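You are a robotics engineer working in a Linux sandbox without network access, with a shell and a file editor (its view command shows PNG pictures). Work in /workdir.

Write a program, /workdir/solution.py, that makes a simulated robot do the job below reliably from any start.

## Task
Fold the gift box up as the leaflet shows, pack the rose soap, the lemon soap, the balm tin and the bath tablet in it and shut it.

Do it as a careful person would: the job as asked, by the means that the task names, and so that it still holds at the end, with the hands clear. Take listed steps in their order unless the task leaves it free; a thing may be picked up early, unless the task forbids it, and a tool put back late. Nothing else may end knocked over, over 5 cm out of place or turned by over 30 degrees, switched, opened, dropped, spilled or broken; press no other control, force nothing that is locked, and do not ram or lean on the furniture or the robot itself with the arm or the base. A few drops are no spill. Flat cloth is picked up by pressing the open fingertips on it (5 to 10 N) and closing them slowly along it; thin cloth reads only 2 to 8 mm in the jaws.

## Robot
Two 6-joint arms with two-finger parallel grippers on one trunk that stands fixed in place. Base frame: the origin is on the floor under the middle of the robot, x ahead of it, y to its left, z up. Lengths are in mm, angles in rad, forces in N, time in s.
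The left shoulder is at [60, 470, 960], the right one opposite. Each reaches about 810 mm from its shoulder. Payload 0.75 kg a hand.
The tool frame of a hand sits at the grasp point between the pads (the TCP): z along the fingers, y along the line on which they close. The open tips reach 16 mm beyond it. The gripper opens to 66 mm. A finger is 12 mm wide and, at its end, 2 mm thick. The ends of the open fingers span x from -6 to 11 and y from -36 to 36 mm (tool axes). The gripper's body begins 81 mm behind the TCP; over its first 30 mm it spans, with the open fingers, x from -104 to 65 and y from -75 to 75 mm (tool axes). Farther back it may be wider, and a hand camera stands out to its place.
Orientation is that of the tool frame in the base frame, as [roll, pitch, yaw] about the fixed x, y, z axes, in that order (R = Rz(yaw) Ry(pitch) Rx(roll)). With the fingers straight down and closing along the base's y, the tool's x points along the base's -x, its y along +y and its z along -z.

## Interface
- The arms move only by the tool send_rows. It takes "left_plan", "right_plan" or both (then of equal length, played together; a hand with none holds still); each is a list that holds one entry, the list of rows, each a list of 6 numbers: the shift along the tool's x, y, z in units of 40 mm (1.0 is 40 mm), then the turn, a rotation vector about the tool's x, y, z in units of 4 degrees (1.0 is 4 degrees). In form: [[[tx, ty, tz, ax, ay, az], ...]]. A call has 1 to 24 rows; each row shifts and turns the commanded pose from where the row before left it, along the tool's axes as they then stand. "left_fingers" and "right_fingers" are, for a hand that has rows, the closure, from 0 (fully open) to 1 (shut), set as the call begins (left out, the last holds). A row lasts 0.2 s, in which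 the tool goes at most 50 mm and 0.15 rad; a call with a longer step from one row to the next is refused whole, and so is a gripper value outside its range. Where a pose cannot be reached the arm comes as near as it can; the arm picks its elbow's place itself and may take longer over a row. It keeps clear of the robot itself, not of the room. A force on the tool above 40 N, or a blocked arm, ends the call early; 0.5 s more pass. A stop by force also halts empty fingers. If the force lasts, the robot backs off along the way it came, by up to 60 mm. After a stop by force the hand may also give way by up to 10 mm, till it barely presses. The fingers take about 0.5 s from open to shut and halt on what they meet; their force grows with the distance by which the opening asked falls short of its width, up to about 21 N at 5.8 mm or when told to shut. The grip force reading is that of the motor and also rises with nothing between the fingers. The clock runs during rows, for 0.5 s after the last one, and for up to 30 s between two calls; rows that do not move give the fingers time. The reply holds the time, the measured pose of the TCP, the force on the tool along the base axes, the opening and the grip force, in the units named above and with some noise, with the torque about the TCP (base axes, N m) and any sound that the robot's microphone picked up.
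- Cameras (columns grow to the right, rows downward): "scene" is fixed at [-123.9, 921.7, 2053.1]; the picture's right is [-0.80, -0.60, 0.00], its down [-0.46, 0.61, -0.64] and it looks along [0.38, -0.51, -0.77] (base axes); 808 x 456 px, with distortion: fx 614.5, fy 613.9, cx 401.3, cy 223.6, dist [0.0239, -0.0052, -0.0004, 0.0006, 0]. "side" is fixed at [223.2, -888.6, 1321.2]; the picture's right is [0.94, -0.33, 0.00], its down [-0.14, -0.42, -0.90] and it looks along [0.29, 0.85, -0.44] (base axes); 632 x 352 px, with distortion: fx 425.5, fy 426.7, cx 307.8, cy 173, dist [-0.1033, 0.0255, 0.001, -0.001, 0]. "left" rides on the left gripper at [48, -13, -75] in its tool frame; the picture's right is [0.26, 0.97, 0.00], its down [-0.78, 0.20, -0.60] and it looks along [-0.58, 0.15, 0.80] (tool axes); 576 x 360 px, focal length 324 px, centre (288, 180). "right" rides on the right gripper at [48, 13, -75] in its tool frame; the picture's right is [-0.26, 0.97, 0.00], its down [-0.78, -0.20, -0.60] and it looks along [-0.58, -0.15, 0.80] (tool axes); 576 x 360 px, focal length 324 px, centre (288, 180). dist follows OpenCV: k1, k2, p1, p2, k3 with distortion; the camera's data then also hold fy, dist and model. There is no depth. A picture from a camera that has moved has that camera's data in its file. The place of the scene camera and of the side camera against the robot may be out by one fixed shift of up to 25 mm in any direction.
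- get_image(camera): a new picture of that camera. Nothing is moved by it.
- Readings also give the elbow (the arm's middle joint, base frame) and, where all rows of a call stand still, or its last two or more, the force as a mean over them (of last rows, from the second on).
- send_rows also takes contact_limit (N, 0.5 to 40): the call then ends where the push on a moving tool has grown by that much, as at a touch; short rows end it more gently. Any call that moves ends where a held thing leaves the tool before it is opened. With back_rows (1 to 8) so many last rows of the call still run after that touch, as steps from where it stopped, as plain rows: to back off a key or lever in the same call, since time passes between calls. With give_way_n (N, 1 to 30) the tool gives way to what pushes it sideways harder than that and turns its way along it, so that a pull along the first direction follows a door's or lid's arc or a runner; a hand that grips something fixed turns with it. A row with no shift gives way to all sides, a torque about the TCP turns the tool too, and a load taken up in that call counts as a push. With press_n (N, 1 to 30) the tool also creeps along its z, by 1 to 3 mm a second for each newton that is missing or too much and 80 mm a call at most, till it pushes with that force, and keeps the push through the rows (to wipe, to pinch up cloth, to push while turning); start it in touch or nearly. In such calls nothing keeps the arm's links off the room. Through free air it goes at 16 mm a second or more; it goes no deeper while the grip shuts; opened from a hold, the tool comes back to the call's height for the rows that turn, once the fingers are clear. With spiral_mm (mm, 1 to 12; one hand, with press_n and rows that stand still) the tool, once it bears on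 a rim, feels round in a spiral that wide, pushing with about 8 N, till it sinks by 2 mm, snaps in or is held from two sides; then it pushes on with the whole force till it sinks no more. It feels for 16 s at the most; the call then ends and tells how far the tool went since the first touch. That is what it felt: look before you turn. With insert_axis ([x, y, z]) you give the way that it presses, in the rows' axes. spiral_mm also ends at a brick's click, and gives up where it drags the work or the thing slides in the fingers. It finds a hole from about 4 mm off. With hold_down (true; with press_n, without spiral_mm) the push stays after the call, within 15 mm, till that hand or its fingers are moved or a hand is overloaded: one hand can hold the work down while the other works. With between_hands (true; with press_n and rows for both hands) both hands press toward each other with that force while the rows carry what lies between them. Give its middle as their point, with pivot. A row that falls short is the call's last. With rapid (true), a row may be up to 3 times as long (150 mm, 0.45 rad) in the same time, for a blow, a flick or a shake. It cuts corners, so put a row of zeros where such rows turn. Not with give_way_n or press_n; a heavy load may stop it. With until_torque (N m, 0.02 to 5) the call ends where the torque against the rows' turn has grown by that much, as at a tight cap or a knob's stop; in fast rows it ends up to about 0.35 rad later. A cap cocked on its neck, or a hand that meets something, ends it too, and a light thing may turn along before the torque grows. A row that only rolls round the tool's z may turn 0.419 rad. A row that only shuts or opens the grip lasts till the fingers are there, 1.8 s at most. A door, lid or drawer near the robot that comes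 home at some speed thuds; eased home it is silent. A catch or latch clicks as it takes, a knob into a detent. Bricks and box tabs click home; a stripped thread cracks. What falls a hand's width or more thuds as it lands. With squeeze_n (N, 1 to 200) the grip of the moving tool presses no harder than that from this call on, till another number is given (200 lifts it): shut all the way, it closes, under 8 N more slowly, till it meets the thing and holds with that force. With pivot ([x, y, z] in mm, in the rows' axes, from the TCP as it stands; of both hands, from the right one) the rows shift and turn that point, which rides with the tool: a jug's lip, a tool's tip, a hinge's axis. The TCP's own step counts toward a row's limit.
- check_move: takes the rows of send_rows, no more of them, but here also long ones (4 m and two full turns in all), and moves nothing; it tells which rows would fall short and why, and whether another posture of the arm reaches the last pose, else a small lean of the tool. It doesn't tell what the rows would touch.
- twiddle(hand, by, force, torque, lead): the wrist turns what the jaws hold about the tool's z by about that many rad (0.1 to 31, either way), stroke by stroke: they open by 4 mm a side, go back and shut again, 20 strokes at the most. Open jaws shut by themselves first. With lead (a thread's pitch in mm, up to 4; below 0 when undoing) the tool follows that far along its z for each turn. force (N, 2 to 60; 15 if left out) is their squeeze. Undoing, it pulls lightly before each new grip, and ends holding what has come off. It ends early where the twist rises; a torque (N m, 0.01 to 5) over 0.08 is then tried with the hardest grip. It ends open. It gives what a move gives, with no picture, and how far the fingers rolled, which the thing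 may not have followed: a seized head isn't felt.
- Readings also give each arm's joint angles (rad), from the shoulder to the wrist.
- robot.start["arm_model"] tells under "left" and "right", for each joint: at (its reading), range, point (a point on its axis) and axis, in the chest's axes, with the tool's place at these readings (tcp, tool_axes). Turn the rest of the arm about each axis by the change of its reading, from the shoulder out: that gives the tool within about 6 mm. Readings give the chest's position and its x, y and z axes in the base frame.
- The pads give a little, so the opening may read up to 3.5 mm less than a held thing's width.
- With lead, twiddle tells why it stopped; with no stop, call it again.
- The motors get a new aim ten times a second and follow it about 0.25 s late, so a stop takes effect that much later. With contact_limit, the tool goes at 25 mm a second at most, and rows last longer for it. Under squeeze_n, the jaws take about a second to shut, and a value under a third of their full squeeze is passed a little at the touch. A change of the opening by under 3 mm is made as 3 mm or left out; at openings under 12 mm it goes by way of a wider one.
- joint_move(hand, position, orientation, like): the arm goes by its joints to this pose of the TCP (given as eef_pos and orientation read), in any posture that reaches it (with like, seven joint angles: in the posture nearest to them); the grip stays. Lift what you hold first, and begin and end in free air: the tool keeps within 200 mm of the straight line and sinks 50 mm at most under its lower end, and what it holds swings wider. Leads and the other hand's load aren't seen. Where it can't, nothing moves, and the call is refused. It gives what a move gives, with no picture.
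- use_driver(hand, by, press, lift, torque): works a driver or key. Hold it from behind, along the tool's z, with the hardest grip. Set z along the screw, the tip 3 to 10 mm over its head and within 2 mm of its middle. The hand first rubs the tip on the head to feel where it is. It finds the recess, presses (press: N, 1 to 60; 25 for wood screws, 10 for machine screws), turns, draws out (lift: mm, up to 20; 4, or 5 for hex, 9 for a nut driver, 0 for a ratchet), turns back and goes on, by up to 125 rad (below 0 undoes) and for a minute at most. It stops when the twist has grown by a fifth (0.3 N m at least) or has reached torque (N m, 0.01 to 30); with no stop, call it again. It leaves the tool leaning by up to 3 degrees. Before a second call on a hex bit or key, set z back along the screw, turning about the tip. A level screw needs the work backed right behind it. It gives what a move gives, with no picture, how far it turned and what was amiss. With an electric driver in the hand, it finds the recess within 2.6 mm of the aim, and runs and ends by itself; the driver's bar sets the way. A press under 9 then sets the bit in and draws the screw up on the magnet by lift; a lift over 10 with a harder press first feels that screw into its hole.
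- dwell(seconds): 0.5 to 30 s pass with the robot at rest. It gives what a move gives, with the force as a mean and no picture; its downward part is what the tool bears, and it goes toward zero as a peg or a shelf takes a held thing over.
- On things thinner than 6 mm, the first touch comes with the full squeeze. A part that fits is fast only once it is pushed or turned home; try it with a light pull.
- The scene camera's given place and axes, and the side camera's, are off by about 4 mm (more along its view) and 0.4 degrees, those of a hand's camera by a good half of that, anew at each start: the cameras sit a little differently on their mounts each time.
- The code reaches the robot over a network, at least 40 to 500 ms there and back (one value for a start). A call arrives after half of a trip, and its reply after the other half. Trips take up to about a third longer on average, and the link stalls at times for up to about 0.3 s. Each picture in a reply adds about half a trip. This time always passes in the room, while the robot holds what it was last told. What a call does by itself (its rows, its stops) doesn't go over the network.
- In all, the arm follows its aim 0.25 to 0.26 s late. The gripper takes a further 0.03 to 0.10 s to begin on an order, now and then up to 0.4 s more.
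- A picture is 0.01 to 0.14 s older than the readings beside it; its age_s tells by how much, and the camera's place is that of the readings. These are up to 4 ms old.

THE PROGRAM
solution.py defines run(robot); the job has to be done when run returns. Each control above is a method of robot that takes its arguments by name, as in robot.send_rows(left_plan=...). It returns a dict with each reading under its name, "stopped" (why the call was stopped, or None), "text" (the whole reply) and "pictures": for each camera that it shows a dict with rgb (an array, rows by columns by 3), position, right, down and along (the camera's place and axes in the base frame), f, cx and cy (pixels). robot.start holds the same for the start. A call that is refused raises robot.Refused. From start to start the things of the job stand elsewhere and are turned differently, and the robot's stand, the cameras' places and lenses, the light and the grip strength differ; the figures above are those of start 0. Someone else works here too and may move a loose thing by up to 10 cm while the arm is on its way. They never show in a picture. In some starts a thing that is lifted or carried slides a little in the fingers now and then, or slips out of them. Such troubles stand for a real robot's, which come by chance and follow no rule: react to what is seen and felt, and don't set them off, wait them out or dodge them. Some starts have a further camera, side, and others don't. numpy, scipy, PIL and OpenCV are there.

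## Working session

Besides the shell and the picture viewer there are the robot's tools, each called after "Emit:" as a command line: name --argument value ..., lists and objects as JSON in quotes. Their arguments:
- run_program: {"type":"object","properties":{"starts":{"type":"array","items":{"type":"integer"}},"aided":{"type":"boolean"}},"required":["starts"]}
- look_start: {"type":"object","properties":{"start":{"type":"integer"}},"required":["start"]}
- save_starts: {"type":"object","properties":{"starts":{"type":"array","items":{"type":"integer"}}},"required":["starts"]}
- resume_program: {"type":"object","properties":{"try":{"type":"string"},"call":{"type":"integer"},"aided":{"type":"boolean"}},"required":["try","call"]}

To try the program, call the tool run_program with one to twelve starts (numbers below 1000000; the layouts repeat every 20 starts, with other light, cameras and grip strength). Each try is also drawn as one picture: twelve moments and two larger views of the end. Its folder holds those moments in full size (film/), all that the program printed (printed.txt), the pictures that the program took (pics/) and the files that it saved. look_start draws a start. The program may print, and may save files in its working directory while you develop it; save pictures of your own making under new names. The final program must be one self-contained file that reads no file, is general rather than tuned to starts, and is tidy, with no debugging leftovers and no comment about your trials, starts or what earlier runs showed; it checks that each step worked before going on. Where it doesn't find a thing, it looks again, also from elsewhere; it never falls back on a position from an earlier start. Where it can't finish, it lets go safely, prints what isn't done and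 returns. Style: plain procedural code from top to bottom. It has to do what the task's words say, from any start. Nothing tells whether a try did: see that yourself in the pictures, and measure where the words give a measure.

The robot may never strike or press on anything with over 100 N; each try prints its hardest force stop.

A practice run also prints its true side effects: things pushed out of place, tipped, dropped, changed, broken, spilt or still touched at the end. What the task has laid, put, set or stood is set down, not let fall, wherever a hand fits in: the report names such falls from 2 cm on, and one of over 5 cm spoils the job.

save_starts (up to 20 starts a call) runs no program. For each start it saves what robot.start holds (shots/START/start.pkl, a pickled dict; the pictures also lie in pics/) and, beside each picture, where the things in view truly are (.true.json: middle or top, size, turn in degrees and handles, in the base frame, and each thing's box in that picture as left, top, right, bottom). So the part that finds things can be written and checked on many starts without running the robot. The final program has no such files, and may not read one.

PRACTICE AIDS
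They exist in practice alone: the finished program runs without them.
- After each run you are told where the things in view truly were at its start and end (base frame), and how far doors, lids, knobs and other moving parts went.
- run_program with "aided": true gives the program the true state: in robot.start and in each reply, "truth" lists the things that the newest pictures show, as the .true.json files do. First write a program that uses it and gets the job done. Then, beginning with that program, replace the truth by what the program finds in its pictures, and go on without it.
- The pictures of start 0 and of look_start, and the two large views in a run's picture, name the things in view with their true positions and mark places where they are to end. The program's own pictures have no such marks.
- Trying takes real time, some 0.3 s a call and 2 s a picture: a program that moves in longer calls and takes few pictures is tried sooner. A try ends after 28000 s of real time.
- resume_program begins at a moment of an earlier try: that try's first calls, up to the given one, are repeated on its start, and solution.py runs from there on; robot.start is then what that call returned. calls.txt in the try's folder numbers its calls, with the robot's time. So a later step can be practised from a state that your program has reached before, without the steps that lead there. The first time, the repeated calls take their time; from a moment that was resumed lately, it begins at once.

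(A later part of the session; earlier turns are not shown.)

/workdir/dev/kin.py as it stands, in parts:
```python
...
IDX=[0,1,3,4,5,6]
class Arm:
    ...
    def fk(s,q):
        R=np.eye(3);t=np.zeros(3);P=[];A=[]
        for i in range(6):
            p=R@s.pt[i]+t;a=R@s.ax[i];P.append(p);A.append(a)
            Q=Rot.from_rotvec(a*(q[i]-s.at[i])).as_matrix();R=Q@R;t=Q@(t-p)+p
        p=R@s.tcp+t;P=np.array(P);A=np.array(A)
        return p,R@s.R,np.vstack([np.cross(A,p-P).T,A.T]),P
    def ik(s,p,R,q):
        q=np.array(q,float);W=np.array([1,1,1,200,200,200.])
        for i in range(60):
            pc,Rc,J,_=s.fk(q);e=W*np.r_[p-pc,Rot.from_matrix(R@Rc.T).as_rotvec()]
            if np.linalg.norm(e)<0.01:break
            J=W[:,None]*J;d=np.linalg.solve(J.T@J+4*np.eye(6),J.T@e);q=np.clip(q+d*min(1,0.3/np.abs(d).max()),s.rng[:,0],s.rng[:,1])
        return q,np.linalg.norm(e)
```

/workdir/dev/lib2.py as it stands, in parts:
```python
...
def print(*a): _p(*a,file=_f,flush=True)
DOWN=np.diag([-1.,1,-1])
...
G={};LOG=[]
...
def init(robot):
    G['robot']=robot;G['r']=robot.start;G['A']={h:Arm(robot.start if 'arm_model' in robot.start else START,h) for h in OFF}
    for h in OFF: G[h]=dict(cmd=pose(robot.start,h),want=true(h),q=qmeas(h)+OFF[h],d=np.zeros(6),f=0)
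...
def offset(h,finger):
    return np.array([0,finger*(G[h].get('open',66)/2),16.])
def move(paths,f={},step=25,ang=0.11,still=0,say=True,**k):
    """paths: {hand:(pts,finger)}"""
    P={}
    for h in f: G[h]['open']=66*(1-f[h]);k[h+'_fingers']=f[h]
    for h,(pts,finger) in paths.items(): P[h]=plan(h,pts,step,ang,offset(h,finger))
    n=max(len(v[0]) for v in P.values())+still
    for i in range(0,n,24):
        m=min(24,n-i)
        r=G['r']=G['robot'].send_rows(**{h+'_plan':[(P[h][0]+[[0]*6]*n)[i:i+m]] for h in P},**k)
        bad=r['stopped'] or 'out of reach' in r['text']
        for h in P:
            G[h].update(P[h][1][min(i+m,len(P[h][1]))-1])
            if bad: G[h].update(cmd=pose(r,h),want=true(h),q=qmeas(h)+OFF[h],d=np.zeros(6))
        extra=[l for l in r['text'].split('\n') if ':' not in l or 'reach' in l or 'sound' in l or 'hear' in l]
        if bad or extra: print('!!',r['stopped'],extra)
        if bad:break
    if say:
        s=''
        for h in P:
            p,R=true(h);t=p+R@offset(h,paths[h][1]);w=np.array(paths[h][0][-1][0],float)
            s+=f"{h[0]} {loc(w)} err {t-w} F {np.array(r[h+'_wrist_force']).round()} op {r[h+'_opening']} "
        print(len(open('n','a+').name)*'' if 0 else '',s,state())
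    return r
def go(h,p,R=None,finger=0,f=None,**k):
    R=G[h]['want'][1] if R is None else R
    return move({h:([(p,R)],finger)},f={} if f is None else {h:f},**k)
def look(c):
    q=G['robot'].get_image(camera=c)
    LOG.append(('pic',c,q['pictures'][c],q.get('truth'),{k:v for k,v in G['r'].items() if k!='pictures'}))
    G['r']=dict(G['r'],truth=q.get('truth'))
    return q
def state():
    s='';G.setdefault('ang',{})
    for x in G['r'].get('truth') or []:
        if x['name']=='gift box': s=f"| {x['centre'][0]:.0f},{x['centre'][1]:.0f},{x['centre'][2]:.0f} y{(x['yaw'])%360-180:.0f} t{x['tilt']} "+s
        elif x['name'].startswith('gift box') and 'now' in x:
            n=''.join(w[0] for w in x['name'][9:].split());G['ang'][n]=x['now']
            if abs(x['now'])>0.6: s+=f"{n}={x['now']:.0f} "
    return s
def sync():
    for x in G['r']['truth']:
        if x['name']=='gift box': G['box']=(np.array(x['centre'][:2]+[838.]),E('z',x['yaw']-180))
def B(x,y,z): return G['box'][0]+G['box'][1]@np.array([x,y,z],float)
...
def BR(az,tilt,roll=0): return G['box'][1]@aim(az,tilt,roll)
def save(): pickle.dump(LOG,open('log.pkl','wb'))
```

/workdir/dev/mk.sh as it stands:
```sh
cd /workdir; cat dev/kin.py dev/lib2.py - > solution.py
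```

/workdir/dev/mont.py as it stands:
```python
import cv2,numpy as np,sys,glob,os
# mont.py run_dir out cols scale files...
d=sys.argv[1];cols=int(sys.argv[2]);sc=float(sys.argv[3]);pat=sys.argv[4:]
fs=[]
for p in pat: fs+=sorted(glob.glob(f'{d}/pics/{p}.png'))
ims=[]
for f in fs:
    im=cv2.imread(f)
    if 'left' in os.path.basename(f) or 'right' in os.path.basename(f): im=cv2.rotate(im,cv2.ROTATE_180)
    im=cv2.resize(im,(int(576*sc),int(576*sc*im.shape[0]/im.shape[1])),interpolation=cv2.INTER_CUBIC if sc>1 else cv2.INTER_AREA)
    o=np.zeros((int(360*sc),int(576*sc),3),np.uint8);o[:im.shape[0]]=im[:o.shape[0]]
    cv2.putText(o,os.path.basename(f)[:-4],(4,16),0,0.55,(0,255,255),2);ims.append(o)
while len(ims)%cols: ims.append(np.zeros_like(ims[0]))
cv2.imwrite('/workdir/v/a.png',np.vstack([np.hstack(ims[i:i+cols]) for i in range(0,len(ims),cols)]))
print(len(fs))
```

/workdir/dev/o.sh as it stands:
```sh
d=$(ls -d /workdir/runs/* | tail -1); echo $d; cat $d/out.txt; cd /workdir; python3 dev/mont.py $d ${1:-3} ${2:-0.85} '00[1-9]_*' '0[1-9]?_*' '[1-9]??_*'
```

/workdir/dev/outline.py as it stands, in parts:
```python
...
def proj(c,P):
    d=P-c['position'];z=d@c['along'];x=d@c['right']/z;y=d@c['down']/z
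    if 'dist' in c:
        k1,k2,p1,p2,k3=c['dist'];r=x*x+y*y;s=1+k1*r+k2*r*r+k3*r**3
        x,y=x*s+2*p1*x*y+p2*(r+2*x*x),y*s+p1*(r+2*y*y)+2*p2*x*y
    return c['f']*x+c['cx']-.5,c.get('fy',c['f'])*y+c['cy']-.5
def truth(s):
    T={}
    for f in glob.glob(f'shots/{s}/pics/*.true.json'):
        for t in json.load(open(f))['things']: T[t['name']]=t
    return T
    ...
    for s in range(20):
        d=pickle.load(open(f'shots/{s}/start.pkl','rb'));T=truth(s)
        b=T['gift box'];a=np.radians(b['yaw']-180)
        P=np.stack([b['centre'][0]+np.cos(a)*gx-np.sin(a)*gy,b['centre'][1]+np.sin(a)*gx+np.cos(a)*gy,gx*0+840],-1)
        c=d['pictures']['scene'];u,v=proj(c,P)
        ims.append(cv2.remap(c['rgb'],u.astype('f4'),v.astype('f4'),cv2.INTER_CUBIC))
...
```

```bash
cd /workdir; cat > dev/ops2.py <<'E'
def tipA(h,fa):
    G[h]['open']=G['r'][h+'_opening']
    p,Rr=G[h]['want'];return p+Rr@offset(h,fa)
def pinch(h,x,y,az,roll,fa,tilts,sq=12,press=10,t0=2.5,say=False):
    R=BR(az,t0,roll)
    go(h,B(x,y,60),R,finger=fa,f=0,say=False)
    go(h,B(x,y,6),R,finger=fa,step=10,say=False)
    go(h,B(x,y,3-press),R,finger=fa,step=4,say=False)
    move({h:([(B(x,y,3-press),R)],fa)},still=3,squeeze_n=sq,say=say,**{h+'_fingers':1})
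    for t in tilts:
        a=tipA(h,fa);a[2]=841-press
        go(h,a,BR(az,t,roll),finger=fa,ang=0.07)
    look('side')
    a=tipA(h,fa);a[2]=842
    go(h,a,finger=fa,step=5,say=False)
    go(h,a,finger=fa,f=0,still=2,say=False)
    go(h,a+[0,0,60],finger=fa,say=False)
    go(h,a+[0,0,60],R,finger=fa);sync()
E
(cat dev/ops2.py; cat <<'E'
def run(robot):
    init(robot);sync()
    go('left',[260,380,1080],DOWN,say=False)
    h='right';look(h)
    pinch(h,-58,0,0,-90,-1,[-20,-30,-40,-50],press=16,sq=14)
    pinch(h,-60,0,0,-90,-1,[-10,-20,-30,-40,-50],press=16,sq=14)
    pinch(h,-62,0,0,-90,-1,[-10,-20,-30,-40,-50],press=16,sq=21)
    go(h,B(-60,0,80),still=23)
    save()
E
) | sh dev/mk.sh
```

```text
(no output)
```

Emit:
run_program --starts '[5]' --aided true

```text
start 5: the program ran to its end; ended at 82 s after 44 calls; force stops 0; side effects: guest box is still touched; picture: runs/018_start5/film.png
truly, at the start (base frame, mm): gift box middle [410.0, -100.0, 839.0], turned 180.0 degrees; rose soap middle [441.0, 216.0, 847.0], turned -105.0 degrees; gift box inside top [410.0, -102.0, 841.0], turned 180.0 degrees; lemon soap middle [341.0, 139.0, 847.0], turned -80.0 degrees; balm tin middle [426.0, 142.0, 847.0], turned -7.0 degrees; bath tablet middle [355.0, 224.0, 847.0], turned -4.0 degrees; gift box right front ear middle [312.0, 5.0, 839.0], turned to -0.0 degrees (shut 90.0, open 0.0); gift box right side middle [312.0, -100.0, 839.0], turned to 0.0 degrees (shut 90.0, open 0.0); gift box front wall middle [410.0, 3.0, 839.0], turned to -0.0 degrees (shut 90.0, open 0.0); gift box wall top middle [410.0, 28.0, 839.0], turned to 0.0 degrees (shut 90.0, open 0.0); gift box inner wall middle [410.0, 52.0, 839.0], turned to 0.0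 degrees (shut 90.0, open 0.0); gift box right back ear middle [312.0, -203.0, 839.0], turned to 0.0 degrees (shut 90.0, open 0.0); UV steriliser start button middle [543.0, 300.0, 868.0], slid to -0.0 (shut 0.0, open 2.0); gift box back wall middle [410.0, -204.0, 839.0], turned to -0.0 degrees (shut 90.0, open 0.0); gift box left front ear middle [508.0, 5.0, 839.0], turned to -0.0 degrees (shut 90.0, open 0.0); gift box left side middle [508.0, -100.0, 839.0], turned to 0.0 degrees (shut 90.0, open 0.0)
truly, at the end (base frame, mm): gift box middle [361.0, -91.0, 988.0], turned -176.0 degrees; rose soap middle [441.0, 216.0, 847.0], turned -105.0 degrees; gift box inside top [360.0, -93.0, 989.0], turned -176.0 degrees; lemon soap middle [341.0, 139.0, 847.0], turned -80.0 degrees; balm tin middle [426.0, 142.0, 847.0], turned -7.0 degrees; bath tablet middle [355.0, 224.0, 847.0], turned -4.0 degrees; gift box right side middle [312.0, -93.0, 917.0], turned to 69.3 degrees (shut 90.0, open 0.0); gift box right back ear middle [313.0, -196.0, 919.0], turned to -0.3 degrees (shut 90.0, open 0.0); gift box right front ear middle [310.0, 12.0, 915.0], turned to 0.0 degrees (shut 90.0, open 0.0); gift box back wall middle [363.0, -194.0, 990.0], turned to -1.3 degrees (shut 90.0, open 0.0); gift box front wall middle [360.0, 12.0, 986.0], turned to 0.3 degrees (shut 90.0, open 0.0); gift box wall top middle [359.0, 37.0, 985.0], turned to -0.0 degrees (shut 90.0, open 0.0); gift box inner wall middle [359.0, 61.0, 985.0], turned to -0.0 degrees (shut 90.0, open 0.0); gift box left side middle [396.0, -89.0, 1080.0], turned to 1.0 degrees (shut 90.0, open 0.0); gift box left back ear middle [397.0, -191.0, 1082.0], turned to 0.4 degrees (shut 90.0, open 0.0); gift box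 left front ear middle [395.0, 17.0, 1077.0], turned to 0.0 degrees (shut 90.0, open 0.0)
truly, parts that move: gift box right front ear turns from 90 (shut) to 0 (open) degrees: -0 at the start, -0 to -0 on the way, 0 at the end; gift box right side turns from 90 (shut) to 0 (open) degrees: 0 at the start, 0 to 126.8 on the way, 69.3 at the end; gift box front wall turns from 90 (shut) to 0 (open) degrees: -0 at the start, -0 to 0.3 on the way, 0.3 at the end; gift box wall top turns from 90 (shut) to 0 (open) degrees: 0 at the start, 0 to 0 on the way, -0 at the end; gift box inner wall turns from 90 (shut) to 0 (open) degrees: 0 at the start, 0 to 0 on the way, -0 at the end; gift box right back ear turns from 90 (shut) to 0 (open) degrees: 0 at the start, -0.3 to 0 on the way, -0.3 at the end; UV steriliser start button slides from 0 (shut) to 2 (open) mm: -0 at the start, -0 to -0 on the way, -0 at the end; gift box back wall turns from 90 (shut) to 0 (open) degrees: -0 at the start, -1.3 to 0.8 on the way, -1.3 at the end
```

```bash
cd /workdir; sh dev/o.sh 2 1.2
```

```text
/workdir/runs/018_start5
 r [-62.6   0.  -13. ] err [-0.   6.3 16.7] F [-6. -6. 18.] op 52.5  | 410,-97,839 y0 t0 rs=28 
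 r [-64.6   0.  -13. ] err [-4.6  6.7 15.3] F [-7. -6. 18.] op 43.6  | 411,-96,839 y0 t0 rs=36 
 r [-68.5   0.  -13. ] err [-6.   7.4 16.9] F [-8. -7. 19.] op 39.1  | 412,-96,839 y0 t0 rs=43 
 r [-70.2   0.  -13. ] err [-5.5  7.5 18.8] F [-9. -8. 20.] op 39.1  | 412,-96,839 y0 t0 rs=53 
!! stopped in row 3 (right hand): the held thing left the tool; the commanded pose is now the measured one []
 r [-70.2   0.   64. ] err [-0.3  0.8  2.5] F [ 2.  3. -0.] op 66.0  | 416,-96,840 y0 t0 rs=23 
 r [-69.6   0.  -13. ] err [ 0.9  3.1 16.5] F [-6. -8. 19.] op 43.4  | 414,-93,839 y0 t0 rs=39 
 r [-71.3   0.  -13. ] err [-2.5  4.  15.9] F [-8. -8. 18.] op 36.3  | 415,-92,839 y0 t0 rs=49 
 r [-74.6   0.  -13. ] err [-2.9  3.9 16.9] F [-7. -8. 19.] op 34.9  | 415,-92,839 y0 t0 rs=58 
 r [-75.2   0.  -13. ] err [-2.3  4.2 18.1] F [-6. -5. 19.] op 34.0  | 415,-92,839 y0 t0 rs=69 
 r [-75.6   0.  -13. ] err [-0.9  4.6 19.2] F [-7. -5. 21.] op 32.2  | 415,-92,839 y0 t0 rs=81 
 r [-76.1   0.   64. ] err [-0.8  0.9  1.3] F [ 3.  3. -0.] op 65.8  | 418,-94,840 y0 t0 rs=44 
 r [-93.7   0.  -13. ] err [14.3  0.4 16.9] F [ 2. -3. 15.] op 2.4  | 414,-92,839 y0 t0 rs=96 
 r [-93.8   0.  -13. ] err [14.3  0.5 17. ] F [ 2. -2. 17.] op 2.2  | 414,-92,839 y0 t0 rs=105 
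 r [-93.9   0.  -13. ] err [14.2  0.6 17.4] F [ 4.  0. 17.] op 2.5  | 414,-92,839 y0 t0 rs=111 
 r [-93.7   0.  -13. ] err [14.1  0.6 17.8] F [ 3.  0. 18.] op 3.4  | 414,-92,839 y0 t0 rs=119 
 r [-93.4   0.  -13. ] err [12.7  0.6 19.5] F [ 5.  1. 19.] op 8.5  | 414,-93,839 y0 t0 rs=122 
 r [-91.7   0.   64. ] err [-2.1 -0.   1.2] F [ 2.  3. -0.] op 65.8  | 359,-90,968 y3 t64 rs=69 bw=-1 ls=1 
 r [-60.   0.  80.] err [-0.7 -1.9  0.9] F [-0.  1. -2.] op 65.8  | 361,-91,988 y4 t69 rs=69 bw=-1 ls=1 
4
```

```bash
cd /workdir; cat > dev/ops2.py <<'E'
def tipA(h,fa):
    G[h]['open']=G['r'][h+'_opening']
    p,Rr=G[h]['want'];return p+Rr@offset(h,fa)
class Cr:
    """crease frame: u inward, v along, z up from the counter"""
    def __init__(s,x,y,az,roll,L,name): s.x,s.y,s.az,s.roll,s.L,s.name=x,y,az,roll,L,name;s.fa=-1 if roll<0 else 1
    def P(s,u,z,v=0):
        a=np.radians(s.az);return B(s.x+u*np.cos(a)-v*np.sin(a),s.y+u*np.sin(a)+v*np.cos(a),z)
    def R(s,t): return BR(s.az,t,s.roll)
    def ang(s): state();return G['ang'].get(s.name,0)
def pinch(h,c,roll=45,sq=14,press=16):
    th=np.radians(c.ang());d=min(20,60-c.L*np.cos(th)) if th<0.2 else 10
    R=c.R(2.5);fa=c.fa
    go(h,c.P(d,60),R,finger=fa,f=0,say=False)
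    move({h:([(c.P(d,8),R)],fa)},step=12,say=False)
    go(h,c.P(d,3-press),R,finger=fa,step=5,say=False)
    move({h:([(c.P(d,3-press),R)],fa)},still=3,squeeze_n=sq,say=False,**{h+'_fingers':1})
    G[h]['open']=G['r'][h+'_opening']
    if G[h]['open']<12: return close(h,c,roll,press)
    go(h,c.P(d-4,3-press),c.R(-15),finger=fa,ang=0.07,say=False);G[h]['open']=G['r'][h+'_opening']
    go(h,c.P(2,3-press),c.R(-roll),finger=fa,ang=0.07);G[h]['open']=G['r'][h+'_opening']
    if G[h]['open']<12: return close(h,c,roll,press)
    go(h,c.P(2,0),c.R(-10),finger=fa,say=False)
    G[h]['open']=G['r'][h+'_opening']
    go(h,c.P(5,3),finger=fa,f=0,still=2,say=False)
    go(h,c.P(15,60),R,finger=fa);look(h);sync()
def close(h,c,roll,press):
    go(h,c.P(0,3-press),c.R(0),say=False)
    go(h,c.P(4,3-press),c.R(-roll),ang=0.07)
    go(h,c.P(0,4),c.R(10),say=False)
    go(h,c.P(-5,10),f=0.3,still=2,say=False)
    go(h,c.P(-12,70),c.R(0));look(h);sync()
def pusher(h,c,tilt=40,depth=(14,),hold=0):
    th0=c.ang();R=c.R(-tilt)
    def tip(th,over=9):
        t=np.radians(th);a=np.radians(tilt)
        return np.array([-c.L*np.cos(t),1.5+c.L*np.sin(t)])-over*np.array([np.sin(a),np.cos(a)])+5*np.array([-np.cos(a),np.sin(a)])
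    u,z=tip(th0);go(h,c.P(u-4,z+25),R,f=1,squeeze_n=200,say=False)
    go(h,c.P(u,z),R,step=8)
    for th in (80,90,105,120,135,150,160):
        if th<th0+5: continue
        u,z=tip(th);go(h,c.P(u+4,z-depth[0]),R,step=5)
    for d in depth[1:]: go(h,c.P(u+4,z-d),R,step=5)
    look('side')
    go(h,c.P(u,70),R,step=10);look(h);sync()
NEAR=Cr(-76.5,0,0,-90,43,'rs');FAR=Cr(76.5,0,180,90,43,'ls')
E
(cat dev/ops2.py; cat <<'E'
def run(robot):
    init(robot);sync()
    go('left',[260,380,1080],DOWN,say=False)
    h='right';look(h)
    for i in range(4):
        pinch(h,NEAR,sq=14 if NEAR.ang()<35 else 21)
        if NEAR.ang()>60:break
    pusher(h,NEAR,depth=(16,20,24))
    save()
E
) | sh dev/mk.sh
```

```text
(no output)
```

Emit:
run_program --starts '[5]' --aided true

```text
start 5: the program ran to its end; ended at 80 s after 46 calls; force stops 0; side effects: none; picture: runs/019_start5/film.png
truly, at the start (base frame, mm): gift box middle [410.0, -100.0, 839.0], turned 180.0 degrees; rose soap middle [441.0, 216.0, 847.0], turned -105.0 degrees; gift box inside top [410.0, -102.0, 841.0], turned 180.0 degrees; lemon soap middle [341.0, 139.0, 847.0], turned -80.0 degrees; balm tin middle [426.0, 142.0, 847.0], turned -7.0 degrees; bath tablet middle [355.0, 224.0, 847.0], turned -4.0 degrees; gift box right front ear middle [312.0, 5.0, 839.0], turned to -0.0 degrees (shut 90.0, open 0.0); gift box right side middle [312.0, -100.0, 839.0], turned to 0.0 degrees (shut 90.0, open 0.0); gift box front wall middle [410.0, 3.0, 839.0], turned to -0.0 degrees (shut 90.0, open 0.0); gift box wall top middle [410.0, 28.0, 839.0], turned to 0.0 degrees (shut 90.0, open 0.0); gift box inner wall middle [410.0, 52.0, 839.0], turned to 0.0 degrees (shut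 90.0, open 0.0); gift box right back ear middle [312.0, -203.0, 839.0], turned to 0.0 degrees (shut 90.0, open 0.0); UV steriliser start button middle [543.0, 300.0, 868.0], slid to -0.0 (shut 0.0, open 2.0); gift box back wall middle [410.0, -204.0, 839.0], turned to -0.0 degrees (shut 90.0, open 0.0); gift box left front ear middle [508.0, 5.0, 839.0], turned to -0.0 degrees (shut 90.0, open 0.0); gift box left side middle [508.0, -100.0, 839.0], turned to 0.0 degrees (shut 90.0, open 0.0)
truly, at the end (base frame, mm): gift box middle [479.0, -89.0, 840.0], turned -179.0 degrees; rose soap middle [441.0, 216.0, 847.0], turned -105.0 degrees; gift box inside top [479.0, -91.0, 841.0], turned -179.0 degrees; lemon soap middle [341.0, 139.0, 847.0], turned -80.0 degrees; balm tin middle [426.0, 142.0, 847.0], turned -7.0 degrees; bath tablet middle [355.0, 224.0, 847.0], turned -4.0 degrees; gift box right side middle [383.0, -90.0, 847.0], turned to 20.8 degrees (shut 90.0, open 0.0); gift box right back ear middle [384.0, -193.0, 847.0], turned to 0.0 degrees (shut 90.0, open 0.0); gift box right front ear middle [382.0, 15.0, 847.0], turned to 0.0 degrees (shut 90.0, open 0.0); gift box back wall middle [480.0, -193.0, 840.0], turned to -0.0 degrees (shut 90.0, open 0.0); gift box front wall middle [478.0, 14.0, 840.0], turned to 0.1 degrees (shut 90.0, open 0.0); gift box wall top middle [478.0, 39.0, 840.0], turned to -0.0 degrees (shut 90.0, open 0.0); gift box inner wall middle [478.0, 63.0, 840.0], turned to -0.0 degrees (shut 90.0, open 0.0); gift box right lid wing middle [393.0, -294.0, 840.0], turned to 0.2 degrees (shut 90.0, open 0.0); gift box left side middle [578.0, -88.0, 840.0], turned to -0.1 degrees (shut 90.0, open 0.0); gift box lid middle [481.0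, -291.0, 840.0], turned to -0.0 degrees (shut 90.0, open 0.0)
truly, parts that move: gift box right front ear turns from 90 (shut) to 0 (open) degrees: -0 at the start, -0 to -0 on the way, 0 at the end; gift box right side turns from 90 (shut) to 0 (open) degrees: 0 at the start, 0 to 114.6 on the way, 20.8 at the end; gift box front wall turns from 90 (shut) to 0 (open) degrees: -0 at the start, -0 to 0.1 on the way, 0.1 at the end; gift box wall top turns from 90 (shut) to 0 (open) degrees: 0 at the start, 0 to 0 on the way, -0 at the end; gift box inner wall turns from 90 (shut) to 0 (open) degrees: 0 at the start, 0 to 0 on the way, -0 at the end; gift box right back ear turns from 90 (shut) to 0 (open) degrees: 0 at the start, 0 to 0 on the way, 0 at the end; UV steriliser start button slides from 0 (shut) to 2 (open) mm: -0 at the start, -0 to -0 on the way, -0 at the end; gift box back wall turns from 90 (shut) to 0 (open) degrees: -0 at the start, -0 to 0.1 on the way, -0 at the end
```

```bash
cd /workdir; sh dev/o.sh 3 0.85
```

```text
/workdir/runs/019_start5
 r [-74.5   0.  -13. ] err [5.7 4.  9.2] F [ 1.  0. 10.] op 26.2  | 408,-98,839 y0 t0 rs=15 
 r [-61.5   0.   60. ] err [0.3 1.  0.4] F [ 2.  3. -0.] op 65.5  | 402,-98,840 y1 t0 rs=14 
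 r [-74.5  -0.  -13. ] err [-2.5  8.  16.8] F [-5. -3. 18.] op 37.6  | 401,-93,839 y1 t0 rs=64 
 r [-61.5   0.   60. ] err [-0.2  1.6  1.7] F [2. 3. 0.] op 65.5  | 405,-94,839 y1 t0 rs=31 
 r [-72.5   0.  -13. ] err [-6.4  8.6 21.3] F [-13.  -9.  23.] op 11.2  | 405,-89,839 y1 t0 rs=115 
 r [-88.5   0.   70. ] err [-0.6 -0.   1.2] F [-1.  0. -1.] op 46.4  | 406,-95,840 y2 t0 rs=61 
 r [-106.8   -0.    35.5] err [-1.9  0.2 -0.9] F [-3. -2.  4.] op 0.0  | 406,-95,839 y2 t0 rs=60 
 r [-89.6  -0.   24.2] err [-2.6  2.1  0.4] F [-6. -3.  3.] op 0.0  | 436,-96,840 y-1 t0 rs=38 
 r [-82.1  -0.   24.8] err [-1.9  2.4 -0.2] F [-5. -4.  2.] op 0.0  | 444,-100,840 y-3 t0 rs=39 
 r [-71.   -0.   23.4] err [-6.   4.8  1.2] F [-7. -4.  4.] op 0.0  | 451,-97,840 y-3 t0 rs=38 
 r [-60.6  -0.   19.1] err [-5.6  4.6  1.9] F [-8. -4.  3.] op 0.0  | 464,-93,840 y-1 t0 rs=32 
 r [-51.7  -0.   12.2] err [-7.9  5.1  2.1] F [-11.  -6.   5.] op 0.0  | 474,-91,840 y0 t0 rs=22 
 r [-44.9   0.    3.3] err [-11.5   6.9   0.9] F [-11.  -7.   3.] op 0.0  | 479,-89,840 y0 t0 rs=6 
 r [-41.7  -0.   -3.5] err [-13.4   7.3   4.8] F [-14.  -9.   8.] op 0.0  | 479,-89,840 y0 t0 rs=2 
 r [-41.7  -0.   -7.5] err [-13.3   7.3   8.9] F [-11.  -8.  14.] op 0.0  | 479,-89,840 y0 t0 rs=2 
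 r [-41.7  -0.  -11.5] err [-13.3   7.3  12.9] F [-5. -2. 19.] op 0.0  | 479,-89,840 y0 t0 rs=2 
 r [-45.7  -0.   70. ] err [-0.1  3.  -0.9] F [ 1.  1. -2.] op 0.0  | 479,-89,840 y1 t0 rs=21 
6
```

```bash
cd /workdir; cat > dev/ortho.py <<'E'
import sys;sys.path.insert(0,'dev')
from outline import *
S=1.0
gy,gx=np.meshgrid(np.arange(700,-750,-1/S),np.arange(330,-220,-1/S))
ims=[]
for s in map(int,sys.argv[1:]):
    d=pickle.load(open(f'shots/{s}/start.pkl','rb'));T=truth(s)
    b=T['gift box'];a=np.radians(b['yaw']-180)
    P=np.stack([b['centre'][0]+np.cos(a)*gx-np.sin(a)*gy,b['centre'][1]+np.sin(a)*gx+np.cos(a)*gy,gx*0+838],-1)
    c=d['pictures']['scene'];u,v=proj(c,P)
    m=cv2.remap(c['rgb'],u.astype('f4'),v.astype('f4'),cv2.INTER_CUBIC)[...,::-1].copy()
    for y in range(-700,701,100):
        cv2.line(m,(int((700-y)*S),0),(int((700-y)*S),12),(0,0,255),1);cv2.putText(m,str(y),(int((700-y)*S)+2,22),0,0.45,(0,0,255))
    for x in range(-200,301,100):
        cv2.line(m,(0,int((330-x)*S)),(12,int((330-x)*S)),(0,0,255),1);cv2.putText(m,str(x),(14,int((330-x)*S)+4),0,0.45,(0,0,255))
    cv2.putText(m,f'start {s}',(60,60),0,0.8,(0,255,255),2)
    ims.append(m)
cv2.imwrite('v/a.png',cv2.resize(np.vstack(ims),None,fx=0.8,fy=0.8,interpolation=cv2.INTER_AREA))
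E
python3 dev/ortho.py 5 15 2
```

```text
(no output)
```

View /workdir/v/a.png

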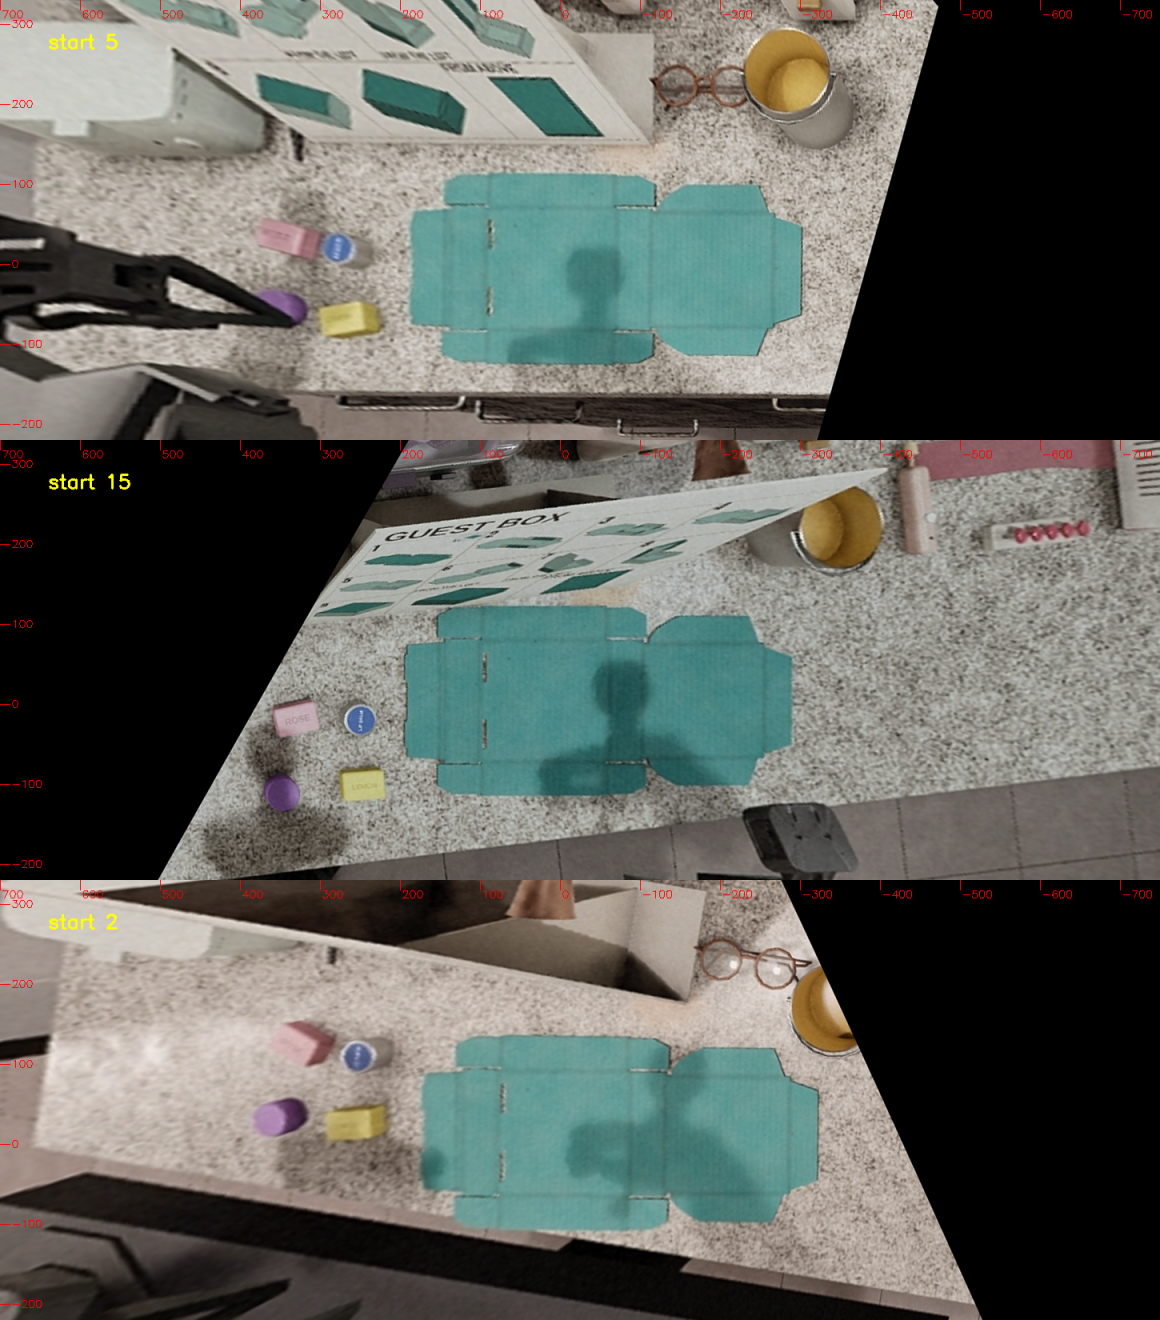

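```bash
cd /workdir; python3 - <<'E'
s=open('dev/lib2.py').read()
s=s.replace("""            G[h].update(P[h][1][min(i+m,len(P[h][1]))-1])
""","""            G[h].update(P[h][1][min(i+m,len(P[h][1]))-1])
            if not bad: LOG.append(('j',h,G[h]['cmd'],{k:v for k,v in r.items() if k.startswith(h)}))
""")
open('dev/lib2.py','w').write(s)
s=open('dev/ops2.py').read()
s=s.replace("go(h,c.P(d-4,3-press),c.R(-15),finger=fa,ang=0.07,say=False)","go(h,c.P(d-2,3-press),c.R(-18),finger=fa,ang=0.05,say=False)")
s=s[:s.index('def pusher')]+'''
def overbend(h,c,d=38,press=20,ws=(26,20,16,12),rho=50,more=4):
    fa=c.fa;R=c.R(2)
    go(h,c.P(d,65),R,finger=fa,f=0,say=False,squeeze_n=200)
    go(h,c.P(d,8),R,finger=fa,step=12,say=False)
    go(h,c.P(d,3-press),R,finger=fa,step=5)
    for t,w in ((0,44),(-15,38),(-30,33),(-42,28)):
        go(h,c.P(d,3-press),c.R(t),finger=fa,f=1-w/66,still=2,ang=0.07)
    for i,w in enumerate(ws):
        go(h,c.P(d,3-press-more*i),c.R(-rho),finger=fa,f=1-w/66,still=2,ang=0.07)
    look('side')
    go(h,c.P(d,3-press),c.R(-30),finger=fa,f=1-40/66,still=2,say=False)
    go(h,c.P(d,4),c.R(0),finger=fa,f=0,still=2,say=False)
    go(h,c.P(d-8,65),R,finger=fa);look(h);sync()
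NEAR=Cr(-76.5,0,0,-90,43,'rs');FAR=Cr(76.5,0,180,90,43,'ls')
'''
open('dev/ops2.py','w').write(s)
E
(cat dev/ops2.py; cat <<'E'
def run(robot):
    init(robot);sync()
    go('left',[260,380,1080],DOWN,say=False)
    h='right';look(h)
    for i in range(4):
        pinch(h,NEAR,sq=14 if NEAR.ang()<25 else 21)
        if NEAR.ang()>55:break
    overbend(h,NEAR)
    go(h,B(0,0,50),BR(0,0,-90),f=1)
    for p in (8,20):
        go(h,B(0,0,3-p),step=8)
        for y in (-20,-40,-20,0): go(h,B(0,y,3-p),step=5)
    go(h,B(0,0,60))
    save()
E
) | sh dev/mk.sh
```

```text
(no output)
```

Emit:
run_program --starts '[5]' --aided true

```text
start 5: the program ran to its end; ended at 103 s after 60 calls; force stops 0; side effects: none; picture: runs/020_start5/film.png
truly, at the start (base frame, mm): gift box middle [410.0, -100.0, 839.0], turned 180.0 degrees; rose soap middle [441.0, 216.0, 847.0], turned -105.0 degrees; gift box inside top [410.0, -102.0, 841.0], turned 180.0 degrees; lemon soap middle [341.0, 139.0, 847.0], turned -80.0 degrees; balm tin middle [426.0, 142.0, 847.0], turned -7.0 degrees; bath tablet middle [355.0, 224.0, 847.0], turned -4.0 degrees; gift box right front ear middle [312.0, 5.0, 839.0], turned to -0.0 degrees (shut 90.0, open 0.0); gift box right side middle [312.0, -100.0, 839.0], turned to 0.0 degrees (shut 90.0, open 0.0); gift box front wall middle [410.0, 3.0, 839.0], turned to -0.0 degrees (shut 90.0, open 0.0); gift box wall top middle [410.0, 28.0, 839.0], turned to 0.0 degrees (shut 90.0, open 0.0); gift box inner wall middle [410.0, 52.0, 839.0], turned to 0.0 degrees (shut 90.0, open 0.0); gift box right back ear middle [312.0, -203.0, 839.0], turned to 0.0 degrees (shut 90.0, open 0.0); UV steriliser start button middle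 [543.0, 300.0, 868.0], slid to -0.0 (shut 0.0, open 2.0); gift box back wall middle [410.0, -204.0, 839.0], turned to -0.0 degrees (shut 90.0, open 0.0); gift box left front ear middle [508.0, 5.0, 839.0], turned to -0.0 degrees (shut 90.0, open 0.0); gift box left side middle [508.0, -100.0, 839.0], turned to 0.0 degrees (shut 90.0, open 0.0)
truly, at the end (base frame, mm): gift box middle [422.0, -86.0, 840.0], turned -178.0 degrees; rose soap middle [441.0, 216.0, 847.0], turned -105.0 degrees; gift box inside top [422.0, -88.0, 841.0], turned -178.0 degrees; lemon soap middle [341.0, 139.0, 847.0], turned -80.0 degrees; balm tin middle [426.0, 142.0, 847.0], turned -7.0 degrees; bath tablet middle [355.0, 224.0, 847.0], turned -4.0 degrees; gift box right side middle [345.0, -88.0, 861.0], turned to 89.6 degrees (shut 90.0, open 0.0); gift box back wall middle [425.0, -189.0, 840.0], turned to 0.0 degrees (shut 90.0, open 0.0); gift box front wall middle [419.0, 17.0, 840.0], turned to 0.0 degrees (shut 90.0, open 0.0); gift box left side middle [520.0, -83.0, 840.0], turned to 0.3 degrees (shut 90.0, open 0.0); gift box right back ear middle [332.0, -186.0, 861.0], turned to -38.9 degrees (shut 90.0, open 0.0); gift box right front ear middle [326.0, 11.0, 861.0], turned to -38.8 degrees (shut 90.0, open 0.0); gift box wall top middle [418.0, 42.0, 840.0], turned to -0.0 degrees (shut 90.0, open 0.0); gift box left back ear middle [522.0, -186.0, 840.0], turned to 0.2 degrees (shut 90.0, open 0.0); gift box left front ear middle [517.0, 22.0, 840.0], turned to 0.4 degrees (shut 90.0, open 0.0); gift box inner wall middle [418.0, 67.0, 840.0], turned to -0.0 degrees (shut 90.0, open 0.0)
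truly, parts that move: gift box right front ear turns from 90 (shut) to 0 (open) degrees: -0 at the start, -78.9 to -0 on the way, -38.8 at the end; gift box right side turns from 90 (shut) to 0 (open) degrees: 0 at the start, 0 to 161.3 on the way, 89.6 at the end; gift box front wall turns from 90 (shut) to 0 (open) degrees: -0 at the start, -0 to 0.4 on the way, 0 at the end; gift box wall top turns from 90 (shut) to 0 (open) degrees: 0 at the start, 0 to 0 on the way, -0 at the end; gift box inner wall turns from 90 (shut) to 0 (open) degrees: 0 at the start, 0 to 0 on the way, -0 at the end; gift box right back ear turns from 90 (shut) to 0 (open) degrees: 0 at the start, -78.9 to 0 on the way, -38.9 at the end; UV steriliser start button slides from 0 (shut) to 2 (open) mm: -0 at the start, -0 to -0 on the way, -0 at the end; gift box back wall turns from 90 (shut) to 0 (open) degrees: -0 at the start, -0.4 to 0.1 on the way, 0 at the end
```

```bash
cd /workdir; sh dev/o.sh 3 0.85
```

```text
/workdir/runs/020_start5
 r [-74.5   0.  -13. ] err [2.3 5.9 9.7] F [-2. -1.  9.] op 27.1  | 409,-97,840 y0 t0 rs=15 
 r [-61.5   0.   60. ] err [0.7 1.4 0.8] F [3. 4. 0.] op 65.7  | 401,-98,840 y1 t0 rs=14 
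 r [-74.5  -0.  -13. ] err [-2.5  8.9 17.5] F [-4. -2. 18.] op 37.8  | 400,-92,839 y1 t0 rs=64 
 r [-61.5   0.   60. ] err [-1.   1.9  0.6] F [ 2.  3. -0.] op 66.0  | 403,-93,840 y1 t0 rs=30 
 r [-72.5   0.  -13. ] err [-7.   9.7 21.4] F [-13. -10.  24.] op 10.9  | 403,-86,839 y2 t0 rs=115 
 r [-88.5   0.   70. ] err [ 0.   0.5 -0.3] F [ 1.  0. -3.] op 45.9  | 403,-93,840 y1 t0 rs=61 
 r [-38.5   0.  -17. ] err [ 2.1  0.8 20.7] F [ -5. -10.  34.] op 66.0  | 403,-93,840 y1 t0 rs=61 
 r [-38.5   0.  -17. ] err [-0.3  6.6 20.6] F [-10. -11.  23.] op 43.0  | 404,-87,839 y1 t0 rs=77 
 r [-38.5   0.  -17. ] err [-0.5  6.9 20.8] F [-8. -8. 22.] op 37.6  | 404,-87,839 y1 t0 rs=101 
 r [-38.5   0.  -17. ] err [-0.5  7.2 21.2] F [-7. -6. 21.] op 31.9  | 404,-87,839 y1 t0 rs=119 
 r [-38.5   0.  -17. ] err [-0.3  7.5 21.3] F [-6. -5. 21.] op 26.7  | 404,-87,839 y1 t0 rs=132 
 r [-38.5   0.  -17. ] err [-0.6  7.6 21.6] F [-6. -5. 22.] op 25.1  | 404,-87,839 y1 t0 rs=136 rbe=-5 rfe=-5 
 r [-38.5   0.  -21. ] err [-0.9  7.4 25.9] F [-8. -6. 24.] op 20.2  | 404,-87,839 y1 t0 rs=144 rbe=-22 rfe=-22 
IK miss right [371.6 -93.5 829.4] 7.9 [ 39.2  70.   27.6  33.2 120.1 -45.1]
 r [-38.5   0.  -25. ] err [-1.2  7.4 30. ] F [-3. -2. 22.] op 16.6  | 404,-87,839 y1 t0 rs=151 rfe=-47 rbe=-47 
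IK miss right [372.9 -93.5 823.9] 18.1 [ 39.2  70.   26.5  33.1 120.2 -45.1]
!! stopped in row 3 (right hand): the held thing left the tool; the commanded pose is now the measured one []
 r [-38.5   0.  -29. ] err [-1.   7.6 33.8] F [1. 1. 0.] op 10.9  | 404,-87,840 y1 t0 rs=161 rfe=-79 rbe=-79 
 r [-46.5  -0.   65. ] err [-0.5 -0.2  1.3] F [ 1.  0. -1.] op 65.8  | 410,-89,840 y2 t0 rs=90 rbe=-39 rfe=-39 
 r [ 0.  0. 50.] err [ 0.1 -2.4  1.7] F [-3. -3.  1.] op 0.0  | 410,-89,840 y2 t0 rs=90 rbe=-39 rfe=-39 
 r [ 0.  0. -5.] err [1.1 0.5 8.6] F [-1. -2. 13.] op 0.0  | 410,-89,839 y2 t0 rs=90 rbe=-39 rfe=-39 
 r [  0. -20.  -5.] err [-0.9  6.5  8.6] F [2. 5. 2.] op 0.0  | 410,-98,840 y2 t0 rs=90 rbe=-39 rfe=-39 
 r [ -0. -40.  -5.] err [-0.6  6.2  8.7] F [3. 4. 3.] op 0.0  | 411,-112,839 y2 t0 rs=90 rbe=-39 rfe=-39 
 r [  0. -20.  -5.] err [ 5.6 -4.2  8.6] F [-4. -6.  7.] op 0.0  | 416,-103,839 y2 t0 rs=90 rbe=-39 rfe=-39 
 r [ 0.  0. -5.] err [ 8.6 -6.5  9. ] F [-3. -7.  8.] op 0.0  | 418,-87,839 y2 t0 rs=90 rbe=-39 rfe=-39 
 r [  0.   0. -17.] err [ 9.  -6.1 20.9] F [-4. -8. 24.] op 0.0  | 419,-86,839 y2 t0 rs=90 rbe=-39 rfe=-39 
 r [  0. -20. -17.] err [ 4.9 10.4 21. ] F [ 4.  6. 10.] op 0.0  | 416,-90,839 y2 t0 rs=90 rbe=-39 rfe=-39 
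 r [ -0. -40. -17.] err [-0.8 16.3 21.1] F [ 2.  6. 10.] op 0.0  | 411,-103,839 y3 t0 rs=90 rbe=-39 rfe=-39 
 r [  0. -20. -17.] err [ 4.2  0.7 20.7] F [ -9. -10.  21.] op 0.0  | 415,-99,839 y2 t0 rs=90 rbe=-39 rfe=-39 
 r [  0.   0. -17.] err [12.2 -6.2 20.8] F [ -6. -11.  19.] op 0.0  | 422,-86,839 y2 t0 rs=90 rbe=-39 rfe=-39 
 r [ 0.  0. 60.] err [-1.9  1.8  2.4] F [ 0.  1. -1.] op 0.0  | 422,-86,840 y2 t0 rs=90 rbe=-39 rfe=-39 
6
```

```bash
cd /workdir; cat > dev/t4.py <<'E'
import sys;sys.path.insert(0,'dev')
from kin import *
np.set_printoptions(precision=2,suppress=True,linewidth=200)
st=pickle.load(open('shots/5/start.pkl','rb'))
def grav(a,q):
    p,R,J,P=a.fk(q);A=J[3:].T
    pts=[(P[1]+P[2])/2,(P[2]+P[4])/2,P[4]+R[:,2]*110-R[:,0]*15];m=[0.9,0.8,0.85];first=[1,2,5]
    return np.array([sum(mm*9.81e-3*np.cross(c-P[j],[0,0,-1])@A[j] for c,mm,f in zip(pts,m,first) if f>=j) for j in range(6)])
for h in ('right','left'):
  a=Arm(st,h);D=[];T=[];Gv=[]
  for run in sys.argv[1:]:
    for e in pickle.load(open(run+'/log.pkl','rb')):
        if e[0]!='j' or e[1]!=h: continue
        r=e[3];q0=np.array(r[h+'_joint angles'])[IDX]
        q=a.ik(np.array(r[h+'_eef_pos']),Rot.from_euler('xyz',r[h+'_orientation']).as_matrix(),q0)[0]
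        qc,err=a.ik(*e[2],q)
        if err>0.5 or q[4]>2.05: continue
        J=a.fk(q)[2];F=np.array(r.get(h+'_mean force',r[h+'_wrist_force']))
        T.append(J[:3].T@F/1e3+J[3:].T@np.array(r[h+'_torque']));D.append(q-qc);Gv.append(grav(a,q))
  if len(D)<8: continue
  D=np.array(D);T=np.array(T);Gv=np.array(Gv)
  for j in range(6):
    X=np.c_[D[:,j],Gv[:,j],np.ones(len(D))];c=np.linalg.lstsq(X,T[:,j],rcond=None)[0]
    print(h,j,c,'res',(X@c-T[:,j]).std().round(3),'range',T[:,j].min().round(2),T[:,j].max().round(2),len(D))
print(a.rng*57.3)
E
python3 dev/t4.py runs/020_start5
```

```text
right 0 [51.22  0.   -0.04] res 0.314 range -1.72 1.44 49
right 1 [179.58   0.05  -1.82] res 1.833 range -13.41 1.22 49
right 2 [122.09  -1.25   3.15] res 0.959 range -4.85 1.44 49
right 3 [28.61 -1.37 -0.18] res 0.216 range -0.8 1.56 49
right 4 [90.33 -2.12  0.26] res 0.955 range -1.35 3.99 49
right 5 [18.02  2.25  0.02] res 0.108 range -0.34 1.07 49
[[-175.01  175.01]
 [-104.01   70.01]
 [   2.    178.01]
 [-175.01  175.01]
 [-105.01  126.01]
 [-175.01  175.01]]
```

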